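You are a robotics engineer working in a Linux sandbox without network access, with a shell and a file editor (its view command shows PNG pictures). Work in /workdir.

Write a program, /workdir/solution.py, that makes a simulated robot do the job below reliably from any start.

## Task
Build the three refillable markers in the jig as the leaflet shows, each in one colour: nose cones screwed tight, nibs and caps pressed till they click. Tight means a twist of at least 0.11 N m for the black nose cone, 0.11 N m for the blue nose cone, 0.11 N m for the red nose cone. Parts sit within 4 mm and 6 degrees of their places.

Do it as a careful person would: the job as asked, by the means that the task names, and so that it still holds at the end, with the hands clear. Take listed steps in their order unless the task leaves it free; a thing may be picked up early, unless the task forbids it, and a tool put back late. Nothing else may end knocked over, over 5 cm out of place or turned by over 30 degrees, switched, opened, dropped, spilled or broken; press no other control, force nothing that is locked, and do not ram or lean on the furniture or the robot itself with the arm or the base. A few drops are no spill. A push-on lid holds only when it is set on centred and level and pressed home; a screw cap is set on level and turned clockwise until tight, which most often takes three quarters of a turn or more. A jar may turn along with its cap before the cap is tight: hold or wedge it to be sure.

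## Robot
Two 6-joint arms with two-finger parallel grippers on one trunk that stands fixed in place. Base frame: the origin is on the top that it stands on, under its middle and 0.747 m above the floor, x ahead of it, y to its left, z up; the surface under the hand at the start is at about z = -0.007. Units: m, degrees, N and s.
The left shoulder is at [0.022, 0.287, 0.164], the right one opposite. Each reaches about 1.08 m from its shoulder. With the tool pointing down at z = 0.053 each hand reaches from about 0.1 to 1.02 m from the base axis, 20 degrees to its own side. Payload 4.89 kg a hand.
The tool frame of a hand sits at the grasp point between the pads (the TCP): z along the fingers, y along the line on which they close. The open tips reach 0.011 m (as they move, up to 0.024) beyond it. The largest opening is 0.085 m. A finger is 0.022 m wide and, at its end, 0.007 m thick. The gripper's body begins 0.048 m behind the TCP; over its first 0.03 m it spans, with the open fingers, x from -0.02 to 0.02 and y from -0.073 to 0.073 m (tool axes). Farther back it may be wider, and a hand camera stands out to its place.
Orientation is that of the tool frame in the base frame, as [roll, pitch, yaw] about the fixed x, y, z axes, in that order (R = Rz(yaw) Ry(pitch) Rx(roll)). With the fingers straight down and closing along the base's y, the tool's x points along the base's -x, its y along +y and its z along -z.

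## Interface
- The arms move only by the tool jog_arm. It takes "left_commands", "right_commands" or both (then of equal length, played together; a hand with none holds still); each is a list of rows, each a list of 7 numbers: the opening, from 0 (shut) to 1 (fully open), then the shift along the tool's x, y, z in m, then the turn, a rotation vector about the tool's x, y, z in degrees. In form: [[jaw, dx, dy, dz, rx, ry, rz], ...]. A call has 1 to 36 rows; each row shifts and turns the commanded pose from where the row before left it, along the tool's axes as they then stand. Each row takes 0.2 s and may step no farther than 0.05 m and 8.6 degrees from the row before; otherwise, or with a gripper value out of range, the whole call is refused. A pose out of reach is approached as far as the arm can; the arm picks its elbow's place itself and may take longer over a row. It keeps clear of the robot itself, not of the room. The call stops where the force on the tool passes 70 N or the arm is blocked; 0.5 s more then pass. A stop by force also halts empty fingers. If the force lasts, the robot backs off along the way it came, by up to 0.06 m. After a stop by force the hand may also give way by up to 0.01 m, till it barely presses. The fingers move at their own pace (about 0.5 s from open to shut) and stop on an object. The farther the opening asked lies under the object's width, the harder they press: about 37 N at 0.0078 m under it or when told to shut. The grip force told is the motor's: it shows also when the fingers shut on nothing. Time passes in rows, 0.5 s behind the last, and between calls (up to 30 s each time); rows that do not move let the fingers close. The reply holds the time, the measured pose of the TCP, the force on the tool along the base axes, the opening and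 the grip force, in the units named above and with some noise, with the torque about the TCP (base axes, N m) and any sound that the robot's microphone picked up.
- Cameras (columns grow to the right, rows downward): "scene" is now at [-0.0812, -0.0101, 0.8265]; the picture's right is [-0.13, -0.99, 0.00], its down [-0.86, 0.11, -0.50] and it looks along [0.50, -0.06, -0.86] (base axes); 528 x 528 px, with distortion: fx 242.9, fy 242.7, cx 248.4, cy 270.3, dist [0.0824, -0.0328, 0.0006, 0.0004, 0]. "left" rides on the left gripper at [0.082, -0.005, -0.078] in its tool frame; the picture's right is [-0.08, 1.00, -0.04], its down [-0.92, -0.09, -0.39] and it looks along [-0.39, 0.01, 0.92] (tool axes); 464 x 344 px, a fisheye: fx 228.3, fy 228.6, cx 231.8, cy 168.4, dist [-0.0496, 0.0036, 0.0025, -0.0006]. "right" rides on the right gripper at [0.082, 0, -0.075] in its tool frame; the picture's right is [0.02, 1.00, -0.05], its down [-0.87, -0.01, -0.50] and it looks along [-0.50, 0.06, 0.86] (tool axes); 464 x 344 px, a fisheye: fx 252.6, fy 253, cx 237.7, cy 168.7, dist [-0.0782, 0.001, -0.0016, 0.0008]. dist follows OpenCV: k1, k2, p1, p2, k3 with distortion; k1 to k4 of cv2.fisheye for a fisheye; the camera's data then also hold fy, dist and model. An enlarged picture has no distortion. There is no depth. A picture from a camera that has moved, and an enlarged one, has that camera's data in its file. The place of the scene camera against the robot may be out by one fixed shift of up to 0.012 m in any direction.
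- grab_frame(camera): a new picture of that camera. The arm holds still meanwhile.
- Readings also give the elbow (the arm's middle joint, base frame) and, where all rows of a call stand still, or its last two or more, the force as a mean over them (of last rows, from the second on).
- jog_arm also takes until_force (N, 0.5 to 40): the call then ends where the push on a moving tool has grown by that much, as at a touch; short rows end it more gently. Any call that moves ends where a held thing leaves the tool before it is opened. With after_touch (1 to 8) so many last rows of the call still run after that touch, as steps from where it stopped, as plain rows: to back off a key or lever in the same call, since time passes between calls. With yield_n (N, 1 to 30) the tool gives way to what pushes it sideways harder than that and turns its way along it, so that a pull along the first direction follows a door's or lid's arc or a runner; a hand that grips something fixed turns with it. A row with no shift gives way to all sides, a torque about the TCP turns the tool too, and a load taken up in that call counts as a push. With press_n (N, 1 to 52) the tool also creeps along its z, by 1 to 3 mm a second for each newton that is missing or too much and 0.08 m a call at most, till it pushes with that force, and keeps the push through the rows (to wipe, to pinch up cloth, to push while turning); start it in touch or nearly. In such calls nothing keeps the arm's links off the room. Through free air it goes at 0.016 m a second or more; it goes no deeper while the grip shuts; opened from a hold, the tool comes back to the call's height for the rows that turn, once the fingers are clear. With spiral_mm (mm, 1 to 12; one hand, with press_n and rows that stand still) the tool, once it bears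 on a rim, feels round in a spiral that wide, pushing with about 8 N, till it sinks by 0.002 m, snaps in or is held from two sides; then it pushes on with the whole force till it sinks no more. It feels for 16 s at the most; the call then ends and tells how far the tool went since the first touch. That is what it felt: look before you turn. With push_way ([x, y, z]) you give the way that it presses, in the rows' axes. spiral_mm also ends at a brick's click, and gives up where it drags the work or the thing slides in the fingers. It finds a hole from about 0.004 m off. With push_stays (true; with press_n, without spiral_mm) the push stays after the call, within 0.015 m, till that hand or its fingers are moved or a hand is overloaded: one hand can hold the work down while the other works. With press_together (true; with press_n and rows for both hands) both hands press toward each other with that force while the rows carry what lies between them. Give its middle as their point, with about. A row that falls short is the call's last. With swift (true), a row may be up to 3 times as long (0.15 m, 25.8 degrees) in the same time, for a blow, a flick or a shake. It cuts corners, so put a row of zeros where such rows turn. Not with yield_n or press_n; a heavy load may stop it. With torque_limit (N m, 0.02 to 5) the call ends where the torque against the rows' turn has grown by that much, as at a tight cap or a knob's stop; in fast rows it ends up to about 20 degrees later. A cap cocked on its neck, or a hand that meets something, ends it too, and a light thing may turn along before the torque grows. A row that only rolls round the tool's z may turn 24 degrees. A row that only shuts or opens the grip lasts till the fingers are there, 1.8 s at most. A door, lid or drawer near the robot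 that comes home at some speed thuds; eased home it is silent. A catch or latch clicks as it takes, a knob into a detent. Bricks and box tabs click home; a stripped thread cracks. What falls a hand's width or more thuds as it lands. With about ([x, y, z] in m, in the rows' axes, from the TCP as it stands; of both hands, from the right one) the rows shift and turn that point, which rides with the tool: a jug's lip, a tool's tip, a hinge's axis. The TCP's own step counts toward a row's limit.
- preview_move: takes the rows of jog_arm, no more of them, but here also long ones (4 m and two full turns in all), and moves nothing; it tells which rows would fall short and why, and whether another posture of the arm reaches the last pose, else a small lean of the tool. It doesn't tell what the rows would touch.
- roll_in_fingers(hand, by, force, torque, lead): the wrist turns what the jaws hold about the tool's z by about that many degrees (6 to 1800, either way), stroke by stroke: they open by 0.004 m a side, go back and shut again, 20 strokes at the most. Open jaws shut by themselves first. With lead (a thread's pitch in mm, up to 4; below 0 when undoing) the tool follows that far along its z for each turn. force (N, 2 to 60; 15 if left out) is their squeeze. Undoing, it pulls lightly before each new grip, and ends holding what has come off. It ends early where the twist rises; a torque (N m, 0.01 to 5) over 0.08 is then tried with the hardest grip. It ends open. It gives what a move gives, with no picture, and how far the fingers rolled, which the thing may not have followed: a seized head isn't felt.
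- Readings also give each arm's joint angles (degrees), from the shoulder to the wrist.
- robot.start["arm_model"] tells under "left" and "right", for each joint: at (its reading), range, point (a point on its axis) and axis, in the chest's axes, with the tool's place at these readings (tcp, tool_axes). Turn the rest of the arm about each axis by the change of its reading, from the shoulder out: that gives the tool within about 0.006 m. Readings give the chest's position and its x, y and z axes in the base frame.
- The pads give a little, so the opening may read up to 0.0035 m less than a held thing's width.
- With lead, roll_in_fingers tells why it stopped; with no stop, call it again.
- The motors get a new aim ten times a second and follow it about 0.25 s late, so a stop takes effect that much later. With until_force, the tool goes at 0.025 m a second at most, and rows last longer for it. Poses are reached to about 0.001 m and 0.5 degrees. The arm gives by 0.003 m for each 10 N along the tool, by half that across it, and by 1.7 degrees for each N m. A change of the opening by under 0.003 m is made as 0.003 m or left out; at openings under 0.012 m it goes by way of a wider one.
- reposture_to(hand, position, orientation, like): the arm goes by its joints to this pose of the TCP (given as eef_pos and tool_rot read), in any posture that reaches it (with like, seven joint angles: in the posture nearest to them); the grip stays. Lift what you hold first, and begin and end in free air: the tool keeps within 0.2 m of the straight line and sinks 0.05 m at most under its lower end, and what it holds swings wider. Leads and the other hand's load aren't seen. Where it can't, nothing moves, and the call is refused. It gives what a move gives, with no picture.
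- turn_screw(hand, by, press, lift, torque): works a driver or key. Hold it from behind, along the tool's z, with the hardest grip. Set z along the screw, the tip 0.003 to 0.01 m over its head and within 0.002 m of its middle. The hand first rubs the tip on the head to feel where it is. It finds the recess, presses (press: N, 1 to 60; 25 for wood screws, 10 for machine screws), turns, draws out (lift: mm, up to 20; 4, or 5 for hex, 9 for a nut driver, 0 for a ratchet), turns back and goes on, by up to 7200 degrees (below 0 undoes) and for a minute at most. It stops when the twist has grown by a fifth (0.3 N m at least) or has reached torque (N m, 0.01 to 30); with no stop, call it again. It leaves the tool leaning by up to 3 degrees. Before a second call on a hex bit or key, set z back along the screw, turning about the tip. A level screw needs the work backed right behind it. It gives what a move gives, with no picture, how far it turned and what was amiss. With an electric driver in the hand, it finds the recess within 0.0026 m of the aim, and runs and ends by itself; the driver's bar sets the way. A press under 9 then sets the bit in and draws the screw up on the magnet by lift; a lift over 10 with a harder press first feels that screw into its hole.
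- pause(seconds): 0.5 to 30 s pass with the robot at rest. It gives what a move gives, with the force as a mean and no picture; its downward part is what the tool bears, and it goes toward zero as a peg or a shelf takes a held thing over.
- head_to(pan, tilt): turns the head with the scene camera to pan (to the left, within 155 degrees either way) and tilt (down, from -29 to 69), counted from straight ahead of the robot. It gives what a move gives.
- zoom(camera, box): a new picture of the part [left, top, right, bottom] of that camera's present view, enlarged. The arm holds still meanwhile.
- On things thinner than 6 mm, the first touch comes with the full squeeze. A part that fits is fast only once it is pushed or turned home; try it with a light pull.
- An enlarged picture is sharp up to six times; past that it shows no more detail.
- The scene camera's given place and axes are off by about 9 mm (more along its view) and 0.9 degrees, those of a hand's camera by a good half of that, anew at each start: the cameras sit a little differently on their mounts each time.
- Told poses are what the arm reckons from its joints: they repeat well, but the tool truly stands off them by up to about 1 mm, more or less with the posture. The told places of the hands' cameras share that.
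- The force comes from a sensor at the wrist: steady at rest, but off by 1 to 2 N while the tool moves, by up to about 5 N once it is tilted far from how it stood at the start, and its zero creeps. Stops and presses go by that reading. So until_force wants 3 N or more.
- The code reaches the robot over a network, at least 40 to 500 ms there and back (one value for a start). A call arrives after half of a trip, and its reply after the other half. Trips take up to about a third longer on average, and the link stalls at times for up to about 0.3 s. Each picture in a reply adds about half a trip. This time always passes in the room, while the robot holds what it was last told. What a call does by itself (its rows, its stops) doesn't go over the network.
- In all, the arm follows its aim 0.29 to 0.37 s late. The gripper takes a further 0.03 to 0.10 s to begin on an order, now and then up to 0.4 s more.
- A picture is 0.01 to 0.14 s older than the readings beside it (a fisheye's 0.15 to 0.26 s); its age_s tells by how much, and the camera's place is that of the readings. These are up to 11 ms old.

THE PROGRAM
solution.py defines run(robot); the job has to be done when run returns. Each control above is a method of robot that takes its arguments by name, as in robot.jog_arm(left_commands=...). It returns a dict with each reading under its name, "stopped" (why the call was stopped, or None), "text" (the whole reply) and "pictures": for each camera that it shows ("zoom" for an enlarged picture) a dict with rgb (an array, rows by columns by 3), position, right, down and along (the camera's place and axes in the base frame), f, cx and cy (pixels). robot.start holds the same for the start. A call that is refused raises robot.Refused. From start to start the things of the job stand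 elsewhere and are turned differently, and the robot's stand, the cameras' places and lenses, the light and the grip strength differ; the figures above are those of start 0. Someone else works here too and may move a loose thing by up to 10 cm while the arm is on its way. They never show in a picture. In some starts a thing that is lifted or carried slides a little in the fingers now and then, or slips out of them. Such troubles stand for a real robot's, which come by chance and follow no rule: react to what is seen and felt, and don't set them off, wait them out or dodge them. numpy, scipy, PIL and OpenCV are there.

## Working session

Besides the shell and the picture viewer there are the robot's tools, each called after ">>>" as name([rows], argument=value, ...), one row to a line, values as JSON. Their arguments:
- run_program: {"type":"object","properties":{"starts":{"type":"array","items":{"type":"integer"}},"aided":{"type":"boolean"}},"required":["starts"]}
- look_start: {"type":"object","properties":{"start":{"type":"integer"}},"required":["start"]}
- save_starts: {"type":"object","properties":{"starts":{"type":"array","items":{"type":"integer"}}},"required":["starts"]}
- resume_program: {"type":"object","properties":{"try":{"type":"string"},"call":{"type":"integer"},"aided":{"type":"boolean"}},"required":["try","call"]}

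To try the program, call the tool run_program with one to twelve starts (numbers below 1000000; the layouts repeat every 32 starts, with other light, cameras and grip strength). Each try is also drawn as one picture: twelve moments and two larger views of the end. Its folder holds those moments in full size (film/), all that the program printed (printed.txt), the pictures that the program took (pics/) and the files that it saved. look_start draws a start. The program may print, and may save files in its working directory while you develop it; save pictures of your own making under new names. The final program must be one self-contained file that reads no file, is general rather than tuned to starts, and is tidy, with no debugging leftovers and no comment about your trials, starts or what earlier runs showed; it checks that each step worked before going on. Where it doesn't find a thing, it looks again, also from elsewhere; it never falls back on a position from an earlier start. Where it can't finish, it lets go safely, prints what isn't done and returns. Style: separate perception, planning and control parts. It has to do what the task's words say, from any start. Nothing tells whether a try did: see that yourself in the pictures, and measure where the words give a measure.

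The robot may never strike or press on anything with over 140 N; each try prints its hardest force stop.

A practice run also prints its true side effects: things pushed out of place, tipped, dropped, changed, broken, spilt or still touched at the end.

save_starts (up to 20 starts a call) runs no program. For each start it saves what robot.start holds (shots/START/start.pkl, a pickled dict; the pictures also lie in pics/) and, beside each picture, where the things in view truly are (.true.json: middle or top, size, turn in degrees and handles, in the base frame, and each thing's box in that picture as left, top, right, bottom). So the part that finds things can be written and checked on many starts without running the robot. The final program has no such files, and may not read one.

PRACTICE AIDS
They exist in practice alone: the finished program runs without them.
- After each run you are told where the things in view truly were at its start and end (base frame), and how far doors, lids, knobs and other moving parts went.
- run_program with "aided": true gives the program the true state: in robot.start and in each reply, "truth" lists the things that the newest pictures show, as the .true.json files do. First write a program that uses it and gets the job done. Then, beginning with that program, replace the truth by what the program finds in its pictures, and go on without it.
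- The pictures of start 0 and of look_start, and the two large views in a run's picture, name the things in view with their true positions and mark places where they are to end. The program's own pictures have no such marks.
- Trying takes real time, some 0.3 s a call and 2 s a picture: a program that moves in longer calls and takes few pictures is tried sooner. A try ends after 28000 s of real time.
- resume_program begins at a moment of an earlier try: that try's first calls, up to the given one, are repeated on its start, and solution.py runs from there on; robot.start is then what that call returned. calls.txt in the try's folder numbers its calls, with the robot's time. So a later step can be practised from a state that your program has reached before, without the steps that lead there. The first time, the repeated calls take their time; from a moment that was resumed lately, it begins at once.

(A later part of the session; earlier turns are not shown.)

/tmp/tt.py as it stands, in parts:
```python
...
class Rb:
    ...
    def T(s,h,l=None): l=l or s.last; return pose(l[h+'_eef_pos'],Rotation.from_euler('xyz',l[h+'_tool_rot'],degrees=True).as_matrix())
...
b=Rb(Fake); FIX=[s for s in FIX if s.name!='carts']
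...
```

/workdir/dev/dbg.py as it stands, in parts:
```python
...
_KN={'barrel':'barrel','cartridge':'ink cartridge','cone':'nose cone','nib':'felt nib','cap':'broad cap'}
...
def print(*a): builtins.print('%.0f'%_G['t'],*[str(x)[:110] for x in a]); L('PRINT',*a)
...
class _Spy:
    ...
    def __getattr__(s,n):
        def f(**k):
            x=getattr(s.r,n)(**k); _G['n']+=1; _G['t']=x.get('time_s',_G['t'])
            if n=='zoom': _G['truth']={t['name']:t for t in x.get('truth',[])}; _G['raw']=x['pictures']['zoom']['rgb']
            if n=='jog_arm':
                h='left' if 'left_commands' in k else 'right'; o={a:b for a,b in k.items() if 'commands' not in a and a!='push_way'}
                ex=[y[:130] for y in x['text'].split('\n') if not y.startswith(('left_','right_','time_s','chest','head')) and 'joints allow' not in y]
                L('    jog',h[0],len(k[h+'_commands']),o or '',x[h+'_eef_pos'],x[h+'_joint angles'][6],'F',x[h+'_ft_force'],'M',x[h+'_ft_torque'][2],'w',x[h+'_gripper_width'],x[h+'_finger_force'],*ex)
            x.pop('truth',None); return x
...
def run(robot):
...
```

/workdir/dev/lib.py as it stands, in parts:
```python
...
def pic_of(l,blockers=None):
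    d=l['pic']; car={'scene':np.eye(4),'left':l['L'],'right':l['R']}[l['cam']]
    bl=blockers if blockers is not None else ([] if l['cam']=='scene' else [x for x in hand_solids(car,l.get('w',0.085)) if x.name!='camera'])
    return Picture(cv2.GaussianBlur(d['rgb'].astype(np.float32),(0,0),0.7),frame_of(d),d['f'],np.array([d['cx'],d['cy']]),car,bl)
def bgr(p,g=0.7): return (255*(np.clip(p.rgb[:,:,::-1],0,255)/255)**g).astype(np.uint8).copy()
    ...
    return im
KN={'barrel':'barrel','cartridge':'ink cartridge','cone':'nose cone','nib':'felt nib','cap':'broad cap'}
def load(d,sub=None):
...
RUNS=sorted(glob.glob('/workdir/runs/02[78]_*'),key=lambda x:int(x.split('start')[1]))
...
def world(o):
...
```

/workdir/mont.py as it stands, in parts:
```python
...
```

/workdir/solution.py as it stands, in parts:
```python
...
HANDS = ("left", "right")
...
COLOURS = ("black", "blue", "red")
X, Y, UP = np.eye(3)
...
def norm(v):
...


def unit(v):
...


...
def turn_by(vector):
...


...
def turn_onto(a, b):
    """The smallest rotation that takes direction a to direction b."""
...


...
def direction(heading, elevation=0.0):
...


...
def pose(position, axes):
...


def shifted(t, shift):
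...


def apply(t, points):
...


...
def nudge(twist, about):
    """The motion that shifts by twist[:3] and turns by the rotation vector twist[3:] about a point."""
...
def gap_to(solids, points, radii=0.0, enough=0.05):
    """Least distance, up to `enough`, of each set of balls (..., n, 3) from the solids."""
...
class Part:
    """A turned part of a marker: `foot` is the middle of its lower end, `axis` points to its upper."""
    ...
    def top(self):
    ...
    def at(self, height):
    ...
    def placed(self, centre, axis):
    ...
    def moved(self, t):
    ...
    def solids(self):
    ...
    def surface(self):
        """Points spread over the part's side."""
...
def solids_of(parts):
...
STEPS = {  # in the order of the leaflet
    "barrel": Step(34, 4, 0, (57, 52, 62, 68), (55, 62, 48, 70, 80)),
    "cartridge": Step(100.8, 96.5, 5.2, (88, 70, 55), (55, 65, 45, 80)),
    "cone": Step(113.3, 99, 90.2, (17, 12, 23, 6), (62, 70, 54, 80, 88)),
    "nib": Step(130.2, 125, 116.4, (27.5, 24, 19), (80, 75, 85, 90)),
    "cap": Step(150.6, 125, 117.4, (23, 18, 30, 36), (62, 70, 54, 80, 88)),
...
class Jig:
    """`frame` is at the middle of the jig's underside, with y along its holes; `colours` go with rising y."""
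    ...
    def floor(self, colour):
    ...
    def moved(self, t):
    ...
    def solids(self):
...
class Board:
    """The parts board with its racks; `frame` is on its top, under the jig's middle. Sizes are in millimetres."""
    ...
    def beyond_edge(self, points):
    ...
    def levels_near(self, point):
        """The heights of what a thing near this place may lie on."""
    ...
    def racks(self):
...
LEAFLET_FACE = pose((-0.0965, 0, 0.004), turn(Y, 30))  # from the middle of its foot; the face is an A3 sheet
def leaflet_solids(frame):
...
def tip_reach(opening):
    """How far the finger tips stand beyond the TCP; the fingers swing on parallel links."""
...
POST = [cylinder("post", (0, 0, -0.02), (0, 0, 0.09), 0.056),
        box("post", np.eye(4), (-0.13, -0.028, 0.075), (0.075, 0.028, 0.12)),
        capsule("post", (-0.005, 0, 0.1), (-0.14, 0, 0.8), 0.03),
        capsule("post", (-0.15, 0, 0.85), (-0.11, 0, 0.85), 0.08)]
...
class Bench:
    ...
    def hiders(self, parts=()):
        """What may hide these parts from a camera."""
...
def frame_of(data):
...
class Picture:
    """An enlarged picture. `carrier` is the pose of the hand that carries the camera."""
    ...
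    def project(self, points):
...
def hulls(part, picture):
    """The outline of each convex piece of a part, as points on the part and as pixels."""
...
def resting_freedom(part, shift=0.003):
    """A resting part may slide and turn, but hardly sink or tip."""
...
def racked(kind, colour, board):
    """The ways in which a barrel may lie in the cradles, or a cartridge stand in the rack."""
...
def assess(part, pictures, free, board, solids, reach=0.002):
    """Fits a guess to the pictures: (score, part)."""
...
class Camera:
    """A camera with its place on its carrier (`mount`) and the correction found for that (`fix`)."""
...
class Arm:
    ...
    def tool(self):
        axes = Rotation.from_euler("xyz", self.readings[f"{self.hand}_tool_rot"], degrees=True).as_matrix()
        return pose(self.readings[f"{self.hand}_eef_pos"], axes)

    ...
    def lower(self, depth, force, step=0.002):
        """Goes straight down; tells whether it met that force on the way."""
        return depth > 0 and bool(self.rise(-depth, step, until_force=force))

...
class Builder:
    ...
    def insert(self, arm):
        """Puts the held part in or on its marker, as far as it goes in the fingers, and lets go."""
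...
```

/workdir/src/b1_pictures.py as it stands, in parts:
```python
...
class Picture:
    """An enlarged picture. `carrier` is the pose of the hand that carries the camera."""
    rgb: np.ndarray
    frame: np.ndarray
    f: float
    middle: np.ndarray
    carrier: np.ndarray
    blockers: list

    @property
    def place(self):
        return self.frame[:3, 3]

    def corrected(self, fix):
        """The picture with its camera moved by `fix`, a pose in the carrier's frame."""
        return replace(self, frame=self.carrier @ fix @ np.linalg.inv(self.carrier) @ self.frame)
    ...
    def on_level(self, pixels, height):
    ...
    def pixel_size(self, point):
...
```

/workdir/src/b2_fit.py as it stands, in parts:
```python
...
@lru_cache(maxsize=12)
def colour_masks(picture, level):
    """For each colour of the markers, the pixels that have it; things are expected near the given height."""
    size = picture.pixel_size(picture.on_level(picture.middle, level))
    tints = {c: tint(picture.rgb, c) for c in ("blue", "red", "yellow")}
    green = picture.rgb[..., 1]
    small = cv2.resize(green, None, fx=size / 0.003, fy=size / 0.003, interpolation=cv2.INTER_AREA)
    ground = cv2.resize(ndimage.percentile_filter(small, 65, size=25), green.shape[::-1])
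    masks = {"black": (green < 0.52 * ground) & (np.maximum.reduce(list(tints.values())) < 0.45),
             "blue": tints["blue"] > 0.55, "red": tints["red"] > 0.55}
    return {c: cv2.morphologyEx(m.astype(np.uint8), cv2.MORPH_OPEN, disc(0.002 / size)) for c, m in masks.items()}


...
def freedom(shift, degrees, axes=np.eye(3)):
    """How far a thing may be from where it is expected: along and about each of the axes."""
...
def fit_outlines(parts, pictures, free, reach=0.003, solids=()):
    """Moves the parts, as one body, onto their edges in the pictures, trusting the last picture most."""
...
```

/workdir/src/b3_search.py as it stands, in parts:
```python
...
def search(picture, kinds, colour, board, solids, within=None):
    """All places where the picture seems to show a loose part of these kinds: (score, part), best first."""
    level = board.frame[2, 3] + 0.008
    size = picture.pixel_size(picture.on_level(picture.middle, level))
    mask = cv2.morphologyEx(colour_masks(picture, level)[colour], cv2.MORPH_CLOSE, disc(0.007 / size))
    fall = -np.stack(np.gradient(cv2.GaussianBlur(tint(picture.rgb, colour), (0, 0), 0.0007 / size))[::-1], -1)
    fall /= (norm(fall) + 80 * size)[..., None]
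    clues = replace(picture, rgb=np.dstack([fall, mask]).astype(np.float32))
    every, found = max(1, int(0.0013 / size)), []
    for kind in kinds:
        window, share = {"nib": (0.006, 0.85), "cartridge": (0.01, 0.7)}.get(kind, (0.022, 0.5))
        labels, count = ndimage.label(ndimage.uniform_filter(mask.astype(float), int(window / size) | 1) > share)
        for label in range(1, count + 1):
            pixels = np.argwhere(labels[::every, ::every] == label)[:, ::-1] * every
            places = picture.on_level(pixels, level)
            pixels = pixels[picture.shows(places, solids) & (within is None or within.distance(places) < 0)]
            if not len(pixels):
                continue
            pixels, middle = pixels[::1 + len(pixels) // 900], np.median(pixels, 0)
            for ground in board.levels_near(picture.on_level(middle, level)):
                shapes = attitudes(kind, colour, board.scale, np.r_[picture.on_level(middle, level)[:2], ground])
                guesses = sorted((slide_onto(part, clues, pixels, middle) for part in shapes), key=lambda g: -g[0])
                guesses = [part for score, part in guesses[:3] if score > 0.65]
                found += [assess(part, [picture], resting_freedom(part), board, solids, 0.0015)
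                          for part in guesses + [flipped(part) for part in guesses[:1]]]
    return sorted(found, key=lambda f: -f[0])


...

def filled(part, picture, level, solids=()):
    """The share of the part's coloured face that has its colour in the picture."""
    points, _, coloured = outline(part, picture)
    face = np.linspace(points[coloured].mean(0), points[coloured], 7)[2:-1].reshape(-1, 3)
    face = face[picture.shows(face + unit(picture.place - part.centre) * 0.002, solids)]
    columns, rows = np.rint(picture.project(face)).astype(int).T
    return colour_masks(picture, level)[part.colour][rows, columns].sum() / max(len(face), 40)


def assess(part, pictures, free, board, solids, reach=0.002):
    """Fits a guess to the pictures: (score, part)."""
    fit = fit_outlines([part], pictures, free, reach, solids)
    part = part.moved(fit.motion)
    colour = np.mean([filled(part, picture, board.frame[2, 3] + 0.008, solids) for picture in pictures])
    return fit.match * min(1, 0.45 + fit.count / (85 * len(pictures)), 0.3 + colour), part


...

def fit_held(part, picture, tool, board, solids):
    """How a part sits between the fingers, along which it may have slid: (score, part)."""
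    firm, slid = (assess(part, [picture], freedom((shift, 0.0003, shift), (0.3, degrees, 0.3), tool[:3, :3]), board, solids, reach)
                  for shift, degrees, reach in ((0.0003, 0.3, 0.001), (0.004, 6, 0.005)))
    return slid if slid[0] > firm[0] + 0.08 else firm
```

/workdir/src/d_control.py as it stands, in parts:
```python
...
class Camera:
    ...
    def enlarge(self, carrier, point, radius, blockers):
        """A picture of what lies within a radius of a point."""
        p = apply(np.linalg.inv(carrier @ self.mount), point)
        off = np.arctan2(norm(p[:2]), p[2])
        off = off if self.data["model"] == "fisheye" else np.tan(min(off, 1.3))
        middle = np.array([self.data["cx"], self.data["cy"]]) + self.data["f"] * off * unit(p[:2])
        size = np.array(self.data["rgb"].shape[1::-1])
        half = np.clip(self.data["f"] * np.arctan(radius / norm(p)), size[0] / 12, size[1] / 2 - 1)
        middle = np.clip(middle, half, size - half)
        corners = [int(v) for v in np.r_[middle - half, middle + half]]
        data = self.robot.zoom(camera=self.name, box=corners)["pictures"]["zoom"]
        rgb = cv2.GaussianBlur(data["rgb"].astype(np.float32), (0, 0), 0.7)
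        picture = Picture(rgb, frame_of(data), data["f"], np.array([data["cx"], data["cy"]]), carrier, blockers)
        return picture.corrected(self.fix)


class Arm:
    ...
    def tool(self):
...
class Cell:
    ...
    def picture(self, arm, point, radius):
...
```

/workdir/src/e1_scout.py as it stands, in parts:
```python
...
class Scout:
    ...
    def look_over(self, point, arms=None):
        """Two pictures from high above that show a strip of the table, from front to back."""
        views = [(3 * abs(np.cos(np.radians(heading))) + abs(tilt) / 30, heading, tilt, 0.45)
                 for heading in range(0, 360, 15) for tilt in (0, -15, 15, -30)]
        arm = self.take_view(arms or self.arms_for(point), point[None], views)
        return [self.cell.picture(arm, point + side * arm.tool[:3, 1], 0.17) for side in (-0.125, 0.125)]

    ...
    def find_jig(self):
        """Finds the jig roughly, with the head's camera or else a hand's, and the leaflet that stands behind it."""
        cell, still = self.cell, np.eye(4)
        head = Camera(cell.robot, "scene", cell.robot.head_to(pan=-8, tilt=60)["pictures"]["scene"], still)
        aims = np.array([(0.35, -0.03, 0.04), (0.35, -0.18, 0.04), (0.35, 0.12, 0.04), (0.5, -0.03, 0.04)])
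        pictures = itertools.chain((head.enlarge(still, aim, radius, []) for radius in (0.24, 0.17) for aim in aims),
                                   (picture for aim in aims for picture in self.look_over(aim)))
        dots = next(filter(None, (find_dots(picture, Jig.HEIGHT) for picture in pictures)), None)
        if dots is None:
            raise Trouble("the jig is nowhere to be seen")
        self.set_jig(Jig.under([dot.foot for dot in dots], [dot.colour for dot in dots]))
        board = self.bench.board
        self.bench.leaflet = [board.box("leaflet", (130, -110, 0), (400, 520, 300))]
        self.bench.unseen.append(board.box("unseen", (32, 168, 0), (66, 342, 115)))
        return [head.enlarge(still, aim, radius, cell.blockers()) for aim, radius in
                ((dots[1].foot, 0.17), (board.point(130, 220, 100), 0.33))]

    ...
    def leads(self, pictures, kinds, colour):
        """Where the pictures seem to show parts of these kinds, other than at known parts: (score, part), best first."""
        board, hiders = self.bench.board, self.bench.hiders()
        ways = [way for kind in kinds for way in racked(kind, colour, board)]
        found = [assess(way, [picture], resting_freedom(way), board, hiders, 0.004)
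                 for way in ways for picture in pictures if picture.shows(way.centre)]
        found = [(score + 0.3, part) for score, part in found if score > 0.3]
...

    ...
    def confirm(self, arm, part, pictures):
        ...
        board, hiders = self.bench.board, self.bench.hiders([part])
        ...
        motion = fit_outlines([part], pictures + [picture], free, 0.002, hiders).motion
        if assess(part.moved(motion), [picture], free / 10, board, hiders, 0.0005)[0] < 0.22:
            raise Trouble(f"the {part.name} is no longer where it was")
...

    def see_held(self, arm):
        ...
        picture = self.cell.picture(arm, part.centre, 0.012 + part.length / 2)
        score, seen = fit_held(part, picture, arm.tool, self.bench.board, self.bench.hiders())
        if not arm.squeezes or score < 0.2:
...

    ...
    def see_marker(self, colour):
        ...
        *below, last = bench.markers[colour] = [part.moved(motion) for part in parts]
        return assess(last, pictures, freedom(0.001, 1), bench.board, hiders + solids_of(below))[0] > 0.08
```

```bash
cd /workdir && python3 - <<'E'
s=open('src/e1_scout.py').read()
s=s.replace('''        head = Camera(cell.robot, "scene", cell.robot.head_to(pan=-8, tilt=60)["pictures"]["scene"], still)
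''','''        cell.robot.head_to(pan=-8, tilt=60)
        head = Camera(cell.robot, "scene", cell.robot.grab_frame(camera="scene")["pictures"]["scene"], still)
''')
open('src/e1_scout.py','w').write(s)
E
cat > dev/mock.py <<'E'
# kinematic stand-in for the robot: only for finding coding errors
import sys,os,pickle,json,glob
S=int(sys.argv[1]); TR=float(sys.argv[2]) if len(sys.argv)>2 else 0
os.makedirs(f'/tmp/w{S}',exist_ok=True); os.chdir(f'/tmp/w{S}'); open('log.txt','w')
exec(compile(open('/workdir/solution.py').read(),'/workdir/solution.py','exec'))
rng=np.random.default_rng(S+int(sys.argv[3]) if len(sys.argv)>3 else S)
class Mock:
    class Refused(Exception): pass
    def __init__(s):
        s.start=pickle.load(open(f'/workdir/shots/{S}/start.pkl','rb')); W=pickle.load(open('/workdir/dev/worlds.pkl','rb'))[S]
        s.jig=Jig(**W['jig']); s.B=Board(s.jig.frame,s.jig.scale); s.P={p.name:p for p in (Part(*x) for x in W['parts'])}; s.LF=W['LF']
        s.T={h:pose(s.start[h+'_eef_pos'],Rotation.from_euler('xyz',s.start[h+'_tool_rot'],degrees=True).as_matrix()) for h in HANDS}
        s.M={h:np.linalg.inv(s.T[h])@frame_of(s.start['pictures'][h]) for h in HANDS}; s.w={h:0.085 for h in HANDS}; s.held={h:None for h in HANDS}; s.t=0; s.neck=None; s.home=set()
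    def rd(s,stopped=None,heard=None):
        r=dict(stopped=stopped,time_s=round(s.t,1),text=stopped or '',pictures={})
        if heard: r['heard']=heard
        for h in HANDS: r.update({h+'_eef_pos':s.T[h][:3,3].round(4).tolist(),h+'_tool_rot':Rotation.from_matrix(s.T[h][:3,:3]).as_euler('xyz',degrees=True).round(1).tolist(),h+'_ft_force':[0,0,0],h+'_ft_torque':[0,0,0],h+'_gripper_width':round(s.w[h],4),h+'_finger_force':37 if s.held[h] else 0,h+'_joint angles':[0]*7})
        return r
    def head_to(s,**k): return s.rd()
    def pause(s,**k): return s.rd()
    def grab_frame(s,camera): return dict(pictures=s.start['pictures'])
    def z(s,p,h): return s.jig.floor(p.colour)[2]+h*p.scale/1000
    def on(s,p): return norm((p.foot-s.jig.floor(p.colour))[:2])<0.003 and p.lean<8
    def ground(s,p,c):
        for _ in range(200):
            x=c+rng.normal(0,0.06,3); q=p.placed(np.r_[x[:2],s.B.levels_near(x)[0]+p.radius],direction(rng.uniform(0,360)))
            if abs(s.B.beyond_edge(x))>p.length/2+.01 and gap_to(s.B.racks()+s.jig.solids()+leaflet_solids(s.LF)+POST+solids_of(o for o in s.P.values() if o.name!=p.name),q.surface())>0.003: return q
        return q
    def jog_arm(s,**k):
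        h='left' if 'left_commands' in k else 'right'; rows=k[h+'_commands']; assert 1<=len(rows)<=36; s.t+=0.9; json.dumps(k); F=k.get('until_force',0)+(k.get('press_n',0)>50)*52; assert k.get('until_force',0)<=40
        for r in rows:
            assert 0<=r[0]<=1 and norm(np.array(r[1:4]))<=0.05 and norm(np.array(r[4:]))<=(24 if not any(r[1:6]) else 8.6),r
            s.t+=0.2; T=s.T[h]=s.T[h]@pose(r[1:4],turn_by(np.radians(r[4:]))); w=r[0]*0.085; tip=apply(T,(0,0,0.018)); H=s.held[h]
            if s.neck:
                if w>s.w[h]: s.neck=None
                else:
                    p=s.P[s.neck]; d=min(r[6]/360*0.002,p.foot[2]-s.z(p,90.2)); s.P[p.name]=p.moved(pose(-UP*d,np.eye(3))); s.T[h]=shifted(T,-UP*d)
                    if r[6]>0 and d<1e-6: return s.rd('the torque grew')
                    continue
            if H and w>s.w[h]:
                p=s.P[H.name]; s.held[h]=H=None
                if s.on(p): s.P[p.name]=replace(p,axis=UP,foot=np.r_[s.jig.floor(p.colour)[:2],s.z(p,0) if p.kind=='barrel' else p.foot[2]])
            if not H:
                was,s.w[h]=s.w[h],w
                for p in s.P.values():
                    if gap_to(p.solids(),tip[None])<0.002:
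                        W=p.length if abs(p.axis@T[:3,1])>0.7 else 2*p.radius
                        if p.kind=='cone' and s.on(p) and tip[2]>p.at(0.027)[2]:
                            if w<0.02<was: s.neck=p.name; s.w[h]=0.02
                        elif w<W<=was+1e-4: s.held[h]=p.moved(np.linalg.inv(T)); s.w[h]=W
                    if w<0.002 and s.on(p) and norm((tip-p.top)[:2])<0.008 and (F or k.get('press_n')):
                        d=p.top[2]-(T[2,3]-tip_reach(0))
                        if d>0:
                            m=min(d,p.foot[2]-s.z(p,STEPS[p.kind].seat)) if F>(30 if p.kind=='cap' else 10) else 0; s.P[p.name]=p.moved(pose(-UP*m,np.eye(3)))
                            if m<d: s.T[h]=shifted(T,UP*(d-m)); return s.rd('force changed','snap' if p.kind!='cartridge' and s.P[p.name].foot[2]<s.z(p,STEPS[p.kind].seat)+1e-5 else None)
                    if w>0.01 and not s.on(p) and p.kind not in('barrel','cartridge') and 0.04<norm(tip-p.centre)<0.2 and rng.random()<TR/10: builtins.print('MOVED',p.name); s.P[p.name]=s.ground(p,p.centre)
            else:
                p=s.P[H.name]=H.moved(T)
                if F and s.on(p):
                    d=s.z(p,dict(barrel=0,cartridge=93 if F<10 else 5.2,cone=97,nib=118,cap=119)[p.kind])-p.foot[2]
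                    if d>0: s.T[h]=shifted(T,UP*d); s.P[p.name]=H.moved(s.T[h]); return s.rd('force changed')
                if len(k)==1 and norm(np.array(r[1:4]))>0.005:
                    if rng.random()<TR: builtins.print('DROP',p.name); s.held[h]=None; s.w[h]=w; s.P[p.name]=s.ground(p,p.centre); return s.rd('the held thing left the tool')
                    if rng.random()<TR*2: builtins.print('SLIDE',p.name); s.held[h]=H.moved(nudge(rng.normal(0,1,6)*[.002,0,.002,0,.05,0],np.array([0,0,.018])))
        return s.rd()
    def zoom(s,camera,box):
        c=s.start['pictures'][camera]; Fm=frame_of(c) if camera=='scene' else s.T[camera]@s.M[camera]; b=np.array(box,float); u=((b[:2]+b[2:])/2-[c['cx'],c['cy']])/c['f']; s.t+=0.5
        a=norm(u) if c['model']=='fisheye' else np.arctan(norm(u)); Fm=Fm@pose((0,0,0),turn_onto(UP,np.r_[unit(u)*np.sin(a),np.cos(a)])); N=464; f=N/2/np.tan((b[2]-b[0])/2/c['f'])
        im=np.zeros((2*N,2*N,3),np.uint8); im[:]=(105,125,118); p=Picture(im,Fm,2*f,np.array([N-.5]*2),None,[])
        fill=lambda px,col:cv2.fillConvexPoly(im,cv2.convexHull((np.clip(px,-2e4,2e4)*16).astype(np.int32)),col,8,4)
        C=dict(black=(30,30,32),blue=(30,45,140),red=(150,40,35)); front=lambda x:(x-p.place)@Fm[:3,2]>0.05
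        for e in [((0,y,.007),(0,y,.271)) for y in np.arange(-2,3)*.101]+[((0,-.2,z),(0,.2,z)) for z in(.007,.139,.271)]:
            if camera=='scene': cv2.polylines(im,[p.project(apply(s.LF@LEAFLET_FACE,e)).astype(np.int32)],False,(80,95,90),3)
        for q in sorted([*s.P.values(),*s.jig.dots],key=lambda q:(q.kind!='dot',s.on(q) and list(STEPS).index(q.kind),-norm(q.centre-p.place))):
            if not(front(q.foot) and front(q.top)): continue
            if q.kind=='cartridge' and s.on(q) and q.foot[2]<s.z(q,100): fill(p.project(np.maximum(q.surface(),[-9,-9,s.z(q,100)])),C[q.colour]); continue
            for i,(_,px) in enumerate(hulls(q,p)): fill(px,(200,200,205) if q.kind=='barrel' and i else C[q.colour])
            if q.kind=='cap' and q.axis@(p.place-q.foot)<0: fill(p.project(q.foot+0.78*(q.surface()[:12]-q.foot)),tuple(int(x*.3) for x in C[q.colour]))
        rgb=np.clip(cv2.resize(im,(N,N),interpolation=cv2.INTER_AREA)+rng.normal(0,1.5,(N,N,3)),0,255).astype(np.uint8)
        return dict(truth=[dict(name=q.colour+' '+_KN[q.kind],centre=q.centre,tilt=round(q.lean)) for q in s.P.values()],pictures=dict(zoom=dict(rgb=rgb,position=Fm[:3,3],right=Fm[:3,0],down=Fm[:3,1],along=Fm[:3,2],f=f,cx=N/2-.5,cy=N/2-.5)))
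m=Mock(); run(m); builtins.print('on markers',sum(m.on(p) for p in m.P.values()),'t',round(m.t))
E
python3 - <<'E'
import sys; sys.path.insert(0,'/workdir/dev')
from lib import *
CL=pickle.load(open('/tmp/close.pkl','rb')); W={}
for d in RUNS:
    o=world(load(d)); B=o['board']; P=[]
    for c in COLOURS:
        for k in ('cone','cap','nib'): P.append(Part(k,c,B.scale,*CL[d,c,k]))
        for k,tag in (('barrel','barrels'),('cartridge','carts')):
            p=[l['p'] for l in o['log'] if l['tag']==tag][:1]
            P.append(max([assess(q,p,resting_freedom(q),B,B.racks()[-2:],0.004) for q in racked(k,c,B)],key=lambda f:f[0])[1])
    W[int(d.split('start')[1])]=dict(jig=vars(o['jig']),LF=o['LF'],parts=[(p.kind,p.colour,p.scale,p.foot,p.axis) for p in P])
pickle.dump(W,open('/workdir/dev/worlds.pkl','wb'))
E
cat src/*.py dev/dbg.py > solution.py; export OMP_NUM_THREADS=1 OPENBLAS_NUM_THREADS=1; (time python3 dev/mock.py 2) 2>&1 | tail -22 & python3 dev/mock.py 27 2>&1 | tail -20; wait
```

```text
Still running in the background as job /tmp/bash_jobs.1000/f9b92cfb7fc5 (pid 5022).
```

```bash
cd /tmp/w2; grep -c . log.txt; grep -v "jog\| pic " log.txt | cut -c1-220 | head -60; tail -3 log.txt | cut -c1-200;  grep PRINT /tmp/w27/log.txt | head
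```

```text
756
  11.2 #4  > survey
  11.2 #9   > calibrate_hand right 0.02
  33.4 #19      find_leaflet [ 0.6352  0.2525 -0.0041]
  33.4 #19   > look_over [ 0.4135 -0.074   0.0047] [right]
  37.2 #22   < look_over [pic9 pic10] cpu0.1
  37.2 #22   > look_over [ 0.4269 -0.3077  0.0047] [right]
  41.1 #25   < look_over [pic11 pic12] cpu0.1
  41.1 #25   > calibrate_hand left 0.001
  69.3 #36      find_leaflet [ 0.6352  0.2524 -0.0041]
  69.3 #36   > look_over [0.4013 0.1401 0.0047] [left]
  72.9 #39   < look_over [pic18 pic19] cpu0.1
  72.9 #39   > look_over [0.3901 0.3348 0.0047] [left]
  76.6 #42   < look_over [pic20 pic21] cpu0.1
  76.6 #42      best_set black barrel 1.26 [0.274 0.23  0.024] black cartridge 1.19 [0.419 0.302 0.061]
  76.6 #42      best_set blue barrel 1.30 [0.27  0.294 0.024] blue cartridge 1.21 [0.424 0.239 0.061]
  76.6 #42      best_set red barrel 1.29 [0.266 0.358 0.024] red cartridge 1.18 [0.416 0.366 0.061]
  76.6 #42      best_set black nib 1.00 [ 0.373 -0.285  0.01 ] black cap 0.99 [0.502 0.097 0.018] black cone 0.99 [ 0.236 -0.164  0.019]
  76.6 #42      best_set blue nib 1.00 [ 0.459 -0.028  0.01 ] blue cap 1.00 [ 0.414 -0.095  0.018] blue cone 0.99 [ 0.552 -0.063  0.01 ]
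  76.6 #42      best_set red cone 1.00 [0.47  0.031 0.019] red nib 1.00 [0.327 0.011 0.01 ] red cap 0.99 [ 0.232 -0.299  0.018]
  76.6 #42  > add barrel red
  76.6 #42   > inspect <red barrel [0.2662 0.3576 0.0242] ax[-1.   -0.07 -0.  ] err[0.  0.  0.1] tilt90>
  80.9 #44       locate [0.9984 <red barrel [0.2662 0.3577 0.0241] ax[-1.   -0.07  0.  ] err[-0.  0.  0.] tilt90>]
  88.5 #46       locate [0.9967 <red barrel [0.2662 0.3576 0.0241] ax[-1.   -0.07  0.  ] err[ 0.  0. -0.] tilt90>]
  88.5 #46   < inspect [<red barrel [0.2662 0.3576 0.0241] ax[-1.   -0.07  0.  ] err[ 0.  0. -0.] tilt90> [pic22 pic23]] cpu1.8
  88.5 #46   > reach left <G c1.9 m6.0 w26 MOVE> <red barrel [0.2662 0.3576 0.0241] ax[-1.   -0.07  0.  ] err[ 0.  0. -0.] tilt90> [pic22 pic23]
  92.5 #47    > confirm left <red barrel [0.2662 0.3576 0.0241] ax[-1.   -0.07  0.  ] err[ 0.  0. -0.] tilt90> [pic22 pic23]
  92.5 #48        fit_outlines 1.00 n340 [-0. -0.  0.] <red barrel [0.2662 0.3576 0.024 ] ax[-1.   -0.07  0.01] err[-0. -0. -0.] tilt90>
  92.5 #48        assess [0.9977 <red barrel [0.2662 0.3576 0.0241] ax[-1.   -0.07  0.01] err[-0. -0. -0.] tilt90>]
  92.5 #48    < confirm [-0.     -0.      0.0001] cpu0.2
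  97.6 #50   < reach <G c1.9 m6.0 w26 MOVE> cpu0.3
  97.6 #50   > lift left <G c1.9 m6.0 w26 MOVE> <red barrel [0.2662 0.3576 0.024 ] ax[-1.   -0.07  0.01] err[-0. -0. -0.] tilt90>
 100.6 #52   > lay_down left [0.2535 0.1258 0.0349] 0.03755
 109.2 #54    > let_go left 0.03755
 112.2 #56    < let_go <red barrel [0.246  0.1215 0.0165] ax[-0.87 -0.5   0.  ] err[ -20.2 -236.2   -7.6] tilt90> cpu0.0
 112.2 #56   > inspect <red barrel [0.246  0.1215 0.0165] ax[-0.87 -0.5   0.  ] err[ -20.2 -236.2   -7.6] tilt90>
 114.1 #58       locate [0.9556 <red barrel [0.246  0.1215 0.0165] ax[-0.87 -0.5   0.  ] err[-0. -0.  0.] tilt90>]
 119.5 #60       locate [0.9833 <red barrel [0.246  0.1216 0.0166] ax[-0.87 -0.5   0.  ] err[-0.   0.1  0.1] tilt90>]
 119.5 #60   < inspect [<red barrel [0.246  0.1216 0.0166] ax[-0.87 -0.5   0.  ] err[-0.   0.1  0.1] tilt90> [pic25 pic26]] cpu1.9
 119.5 #60   > reach left <G c0.5 m6.0 w26 > <red barrel [0.246  0.1216 0.0166] ax[-0.87 -0.5   0.  ] err[-0.   0.1  0.1] tilt90> [pic25 pic26]
 125.1 #61    > confirm left <red barrel [0.246  0.1216 0.0166] ax[-0.87 -0.5   0.  ] err[-0.   0.1  0.1] tilt90> [pic25 pic26]
 125.1 #62        fit_outlines 0.98 n326 [-0.  -0.1 -0. ] <red barrel [0.246  0.1215 0.0165] ax[-0.87 -0.5   0.  ] err[-0. -0.  0.] tilt90>
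 125.1 #62        assess [0.9958 <red barrel [0.246  0.1215 0.0165] ax[-0.87 -0.5   0.  ] err[-0. -0.  0.] tilt90>]
 125.1 #62    < confirm [-0.0001 -0.      0.0002] cpu0.2
 130.2 #64   < reach <G c0.5 m6.0 w26 > cpu0.3
 130.2 #64   > lift left <G c0.5 m6.0 w26 > <red barrel [0.246  0.1215 0.0165] ax[-0.87 -0.5   0.  ] err[-0. -0.  0.] tilt90>
 133.2 #66   > insert left
 140.1 #67    > see_target left red
 140.1 #68        fit_outlines 1.00 n56 [-0.  0.  0.] <black dot [0.359  0.128  0.0457] ax[0. 0. 1.] >
 140.1 #68    > see_held left
 140.1 #69        fit_held [0.9933 <red barrel [ 0.4361 -0.0611  0.1092] ax[0. 0. 1.] err[-0.  0.  0.] tilt0>] was err[ 0. -0. -0.] tilt0
 140.1 #69    < see_held 7.933e-05 cpu0.1
 151.5 #73    > let_go left 0.03555
 155.1 #75    < let_go <red barrel [ 0.3961 -0.0262  0.0613] ax[0. 0. 1.] err[-40.1  34.9 -47.9] tilt0> cpu0.0
 155.1 #75   > see_marker red
 164.4 #79       fit_outlines 0.99 n140 [ 0.  -0.1 -0. ] <red barrel [ 0.3961 -0.0263  0.0613] ax[-0.  0.  1.] err[ 0.  -0.1  0. ] tilt0>
 164.4 #79       assess [0.3725 <red barrel [ 0.3961 -0.0263  0.0613] ax[-0.  0.  1.] err[ 0.  -0.1  0. ] tilt0>]
 164.4 #79   < see_marker True cpu0.5
 164.4 #79  > add barrel blue
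 164.4 #79   > inspect <blue barrel [0.27   0.2939 0.0242] ax[-1.   -0.06  0.  ] err[-0.  -0.   0.1] tilt90>
 168.6 #81       locate [0.9971 <blue barrel [0.2701 0.2939 0.0242] ax[-1.   -0.06  0.  ] err[ 0.  -0.1  0.1] tilt90>]
 978.9 #442        pic 102 inspect left d0.17 el45
 978.9 #442       locate [0.9984 <blue nib [ 0.4594 -0.0275  0.0096] ax[-0.39 -0.92  0.  ] err[-0.   0.  -0.1] tilt90>]
 978.9 #442   < inspect [<blue nib [ 0.4594 -0.0275  0.0096] ax[-0.39 -0.92  0.  ] err[-0.   0.  -0.1] tilt90> [pic101 pic102]] cpu1.1
```

```bash
cat /tmp/bash_jobs.1000/f9b92cfb7fc5/stdout; tail -1 /tmp/w2/log.txt; cd /workdir; export OMP_NUM_THREADS=1 OPENBLAS_NUM_THREADS=1; timeout -s INT 200 python3 -m cProfile -o /tmp/prof dev/mock.py 2 2>&1 | tail -1; python3 -c "
import pstats; p=pstats.Stats('/tmp/prof'); p.sort_stats('cumtime').print_stats(32)" | cut -c1-140 | tail -34
```

```text
bash: line 344:  5035 Killed                     python3 dev/mock.py 2

real	13m33.766s
user	13m25.027s
sys	0m5.164s
1225.1 #541         pic 125 see_held right d0.12 el-9
KeyboardInterrupt
    536/1    0.007    0.000  509.239  509.239 {built-in method builtins.exec}
        1    0.000    0.000  509.239  509.239 dev/mock.py:1(<module>)
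        1    0.000    0.000  508.468  508.468 /workdir/solution.py:2089(run)
        1    0.000    0.000  508.466  508.466 /workdir/solution.py:2005(run)
        1    0.000    0.000  508.465  508.465 /workdir/solution.py:1746(build)
    104/9    0.003    0.000  508.250   56.472 /workdir/solution.py:2048(g)
        8    0.000    0.000  490.518   61.315 /workdir/solution.py:2073(_add2)
        8    0.000    0.000  490.514   61.314 /workdir/solution.py:1769(add)
        8    0.000    0.000  484.934   60.617 /workdir/solution.py:1800(bring)
 1194/353    0.011    0.000  468.108    1.326 /workdir/solution.py:2077(g)
      546    0.009    0.000  460.071    0.843 /workdir/solution.py:927(assess)
       10    0.000    0.000  451.318   45.132 /workdir/solution.py:1830(carry)
      649    0.037    0.000  446.834    0.688 /workdir/solution.py:918(filled)
        8    0.001    0.000  446.484   55.810 /workdir/solution.py:1918(insert)
        8    0.001    0.000  446.224   55.778 /workdir/solution.py:1900(line_up)
       73    0.028    0.000  445.245    6.099 /workdir/solution.py:621(colour_masks)
       73  444.529    6.089  444.529    6.089 {built-in method scipy.ndimage._nd_image.rank_filter}
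        8    0.000    0.000  443.091   55.386 /workdir/solution.py:1690(see_held)
        8    0.000    0.000  442.832   55.354 /workdir/solution.py:958(fit_held)
       22    0.000    0.000  442.832   20.129 /workdir/solution.py:960(<genexpr>)
       10    0.000    0.000   18.876    1.888 /workdir/solution.py:1649(find)
       10    0.001    0.000   18.869    1.887 /workdir/solution.py:1624(inspect)
    31123    1.881    0.000   18.096    0.001 /workdir/solution.py:160(gap_to)
        1    0.000    0.000   17.736   17.736 /workdir/solution.py:1597(survey)
       58    0.081    0.001   16.739    0.289 /workdir/solution.py:864(search)
      610    0.582    0.001   15.193    0.025 /workdir/solution.py:709(fit_outlines)
    42/12    0.006    0.000   14.740    1.228 /workdir/solution.py:1789(best_plan)
       22    0.002    0.000   14.647    0.666 /workdir/solution.py:935(locate)
       80    0.091    0.001   13.650    0.171 /workdir/solution.py:1210(plan_building)
     1801    0.093    0.000   13.327    0.007 /workdir/solution.py:988(body_gap)
```

```bash
cd /workdir && python3 - <<'E'
def sub(f,*pairs):
    s=open(f).read()
    for a,b in zip(pairs[::2],pairs[1::2]):
        assert a in s,(f,a); s=s.replace(a,b)
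    open(f,'w').write(s)
open('dev/ed.py','w').write('''def sub(f,*pairs):
    s=open(f).read()
    for a,b in zip(pairs[::2],pairs[1::2]):
        assert a in s,(f,a); s=s.replace(a,b)
    open(f,'w').write(s)
def cut(f,a,b,new):
    s=open(f).read(); i=s.index(a); j=s.index(b,i+1) if b else len(s); open(f,'w').write(s[:i]+new+s[j:])
''')
sub('src/b1_pictures.py','"""An enlarged picture. `carrier`','"""An enlarged picture of what is near `focus`. `carrier`','''    carrier: np.ndarray
    blockers''','''    focus: np.ndarray
    carrier: np.ndarray
    blockers''')
sub('src/d_control.py','data["cy"]]), carrier, blockers)','data["cy"]]), point, carrier, blockers)')
sub('src/b2_fit.py','''def colour_masks(picture, level):
    """For each colour of the markers, the pixels that have it; things are expected near the given height."""
    size = picture.pixel_size(picture.on_level(picture.middle, level))''','''def colour_masks(picture):
    """For each colour of the markers, the pixels that have it."""
    size = picture.pixel_size(picture.focus)''','colour_masks(picture, level)','colour_masks(picture)')
sub('src/b3_search.py','colour_masks(picture, level)','colour_masks(picture)','picture.pixel_size(picture.on_level(picture.middle, level))','picture.pixel_size(picture.focus)',
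 'def filled(part, picture, level, solids=()):','def filled(part, picture, solids):','filled(part, picture, board.frame[2, 3] + 0.008, solids)','filled(part, picture, solids)',
 'def assess(part, pictures, free, board, solids','def assess(part, pictures, free, solids','), board, solids, 0.0','), solids, 0.0')
s=open('src/b3_search.py').read(); s=s[:s.index('def fit_held')]+'''def fit_held(part, picture, tool, solids):
    """How a part sits between the fingers, along which it may have slid: (match, part)."""
    firm, slid = (fit_outlines([part], [picture], freedom((shift, 0.0003, shift), (0.3, tip, 0.3), tool[:3, :3]), reach, solids)
                  for shift, tip, reach in ((0.0003, 0.3, 0.001), (0.004, 6, 0.005)))
    fit = slid if slid.match > firm.match + 0.08 else firm
    return fit.match, part.moved(fit.motion)
'''; open('src/b3_search.py','w').write(s)
sub('src/e1_scout.py','resting_freedom(way), board, hiders','resting_freedom(way), hiders','free / 10, board, hiders','free / 10, hiders','arm.tool, self.bench.board, self.bench.hiders()','arm.tool, self.bench.hiders()','freedom(0.001, 1), bench.board, hiders','freedom(0.001, 1), hiders')
sub('dev/lib.py',"np.array([d['cx'],d['cy']]),car,bl)","np.array([d['cx'],d['cy']]),l['aim'],car,bl)")
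E
cat src/*.py dev/dbg.py > solution.py; export OMP_NUM_THREADS=1 OPENBLAS_NUM_THREADS=1; (time timeout 400 python3 dev/mock.py 2) 2>&1 | tail -22 & timeout 400 python3 dev/mock.py 27 2>&1 | tail -20; wait
```

```text
_G['np']+=1; _ID[id(p.rgb)]=_G['np']; b=_G['b']
  File "/workdir/solution.py", line 1326, in enlarge
    data = self.robot.zoom(camera=self.name, box=corners)["pictures"]["zoom"]
           ~~~~~~~~~~~~~~~^^^^^^^^^^^^^^^^^^^^^^^^^^^^^^^
  File "/workdir/solution.py", line 2040, in f
    x=getattr(s.r,n)(**k); _G['n']+=1; _G['t']=x.get('time_s',_G['t'])
  File "/workdir/dev/mock.py", line 69, in zoom
    im=np.zeros((2*N,2*N,3),np.uint8); im[:]=(105,125,118); p=Picture(im,Fm,2*f,np.array([N-.5]*2),None,[])
                                                              ~~~~~~~^^^^^^^^^^^^^^^^^^^^^^^^^^^^^^^^^^^^^^
TypeError: Picture.__init__() missing 1 required positional argument: 'blockers'

on markers 0 t 12
_G['np']+=1; _ID[id(p.rgb)]=_G['np']; b=_G['b']
  File "/workdir/solution.py", line 1326, in enlarge
    data = self.robot.zoom(camera=self.name, box=corners)["pictures"]["zoom"]
           ~~~~~~~~~~~~~~~^^^^^^^^^^^^^^^^^^^^^^^^^^^^^^^
  File "/workdir/solution.py", line 2040, in f
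    x=getattr(s.r,n)(**k); _G['n']+=1; _G['t']=x.get('time_s',_G['t'])
  File "/workdir/dev/mock.py", line 69, in zoom
    im=np.zeros((2*N,2*N,3),np.uint8); im[:]=(105,125,118); p=Picture(im,Fm,2*f,np.array([N-.5]*2),None,[])
                                                              ~~~~~~~^^^^^^^^^^^^^^^^^^^^^^^^^^^^^^^^^^^^^^
TypeError: Picture.__init__() missing 1 required positional argument: 'blockers'

on markers 0 t 12

real	0m1.337s
user	0m0.538s
sys	0m0.105s
```

```bash
cd /workdir && sed -i 's/\*2),None,\[\])/*2),None,None,[])/' dev/mock.py; export OMP_NUM_THREADS=1 OPENBLAS_NUM_THREADS=1; (time timeout 400 python3 dev/mock.py 2) 2>&1 | tail -22 & timeout 400 python3 dev/mock.py 27 2>&1 | tail -20; wait
```

```text
1220 black cap: the right hand did not get to its place
1241 black cap: the right hand did not get to its place
1262 black cap: the right hand did not get to its place
1283 black cap: the right hand did not get to its place
1304 black cap: the right hand did not get to its place
1325 black cap: the right hand did not get to its place
1346 black cap: the right hand did not get to its place
1351 Not done: black cap
on markers 14 t 1351
1427 All three markers are built.
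on markers 15 t 1427

real	1m49.817s
user	1m48.728s
sys	0m0.478s
```

```bash
grep -B14 -m1 "PRINT" /tmp/w27/log.txt | cut -c1-200
```

```text
1200.9 #536  > add cap black
1200.9 #536   > inspect <black cap [ 0.2647 -0.4464  0.0049] ax[-0.96 -0.26  0.  ] err[-0.  -0.1 -0.2] tilt90>
1208.7 #537        jog r 32  [0.282, -0.4335, 0.0853] 0 F [0, 0, 0] M 0 w 0.085 0 
1208.7 #538        pic 126 inspect right d0.17 el45
1208.7 #538       locate [0.9986 <black cap [ 0.2646 -0.4464  0.0049] ax[-0.96 -0.27  0.  ] err[-0.1 -0.1 -0.1] tilt90>]
1214.7 #539        jog r 23  [0.2889, -0.4452, 0.0844] 0 F [0, 0, 0] M 0 w 0.085 0 
1214.7 #540        pic 127 inspect right d0.17 el80
1214.7 #540       locate [0.9988 <black cap [ 0.2647 -0.4464  0.0049] ax[-0.96 -0.27  0.  ] err[ 0.   0.  -0.1] tilt90>]
1214.7 #540       locate [0.4396 <black cone [ 0.266  -0.4452  0.0059] ax[ 0.97  0.25 -0.  ] err[ -62.4 -537.2 -108. ] tilt0>]
1214.7 #540   < inspect [<black cap [ 0.2647 -0.4464  0.0049] ax[-0.96 -0.27  0.  ] err[ 0.   0.  -0.1] tilt90> [pic126 pic127]] cpu2.0
1214.7 #540   > reach right <G c3.1 m6.0 w27 > <black cap [ 0.2647 -0.4464  0.0049] ax[-0.96 -0.27  0.  ] err[ 0.   0.  -0.1] tilt90> [pic126 pic127]
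1220.1 #541        jog r 20  [0.2506, -0.4543, 0.0579] 0 F [0, 0, 0] M 0 w 0.039 0 
1220.1 #541   ! reach Trouble('the right hand did not get to its place')
1220.1 #541  ! add Trouble('the right hand did not get to its place')
1220.1 #541  PRINT black cap: the right hand did not get to its place
```

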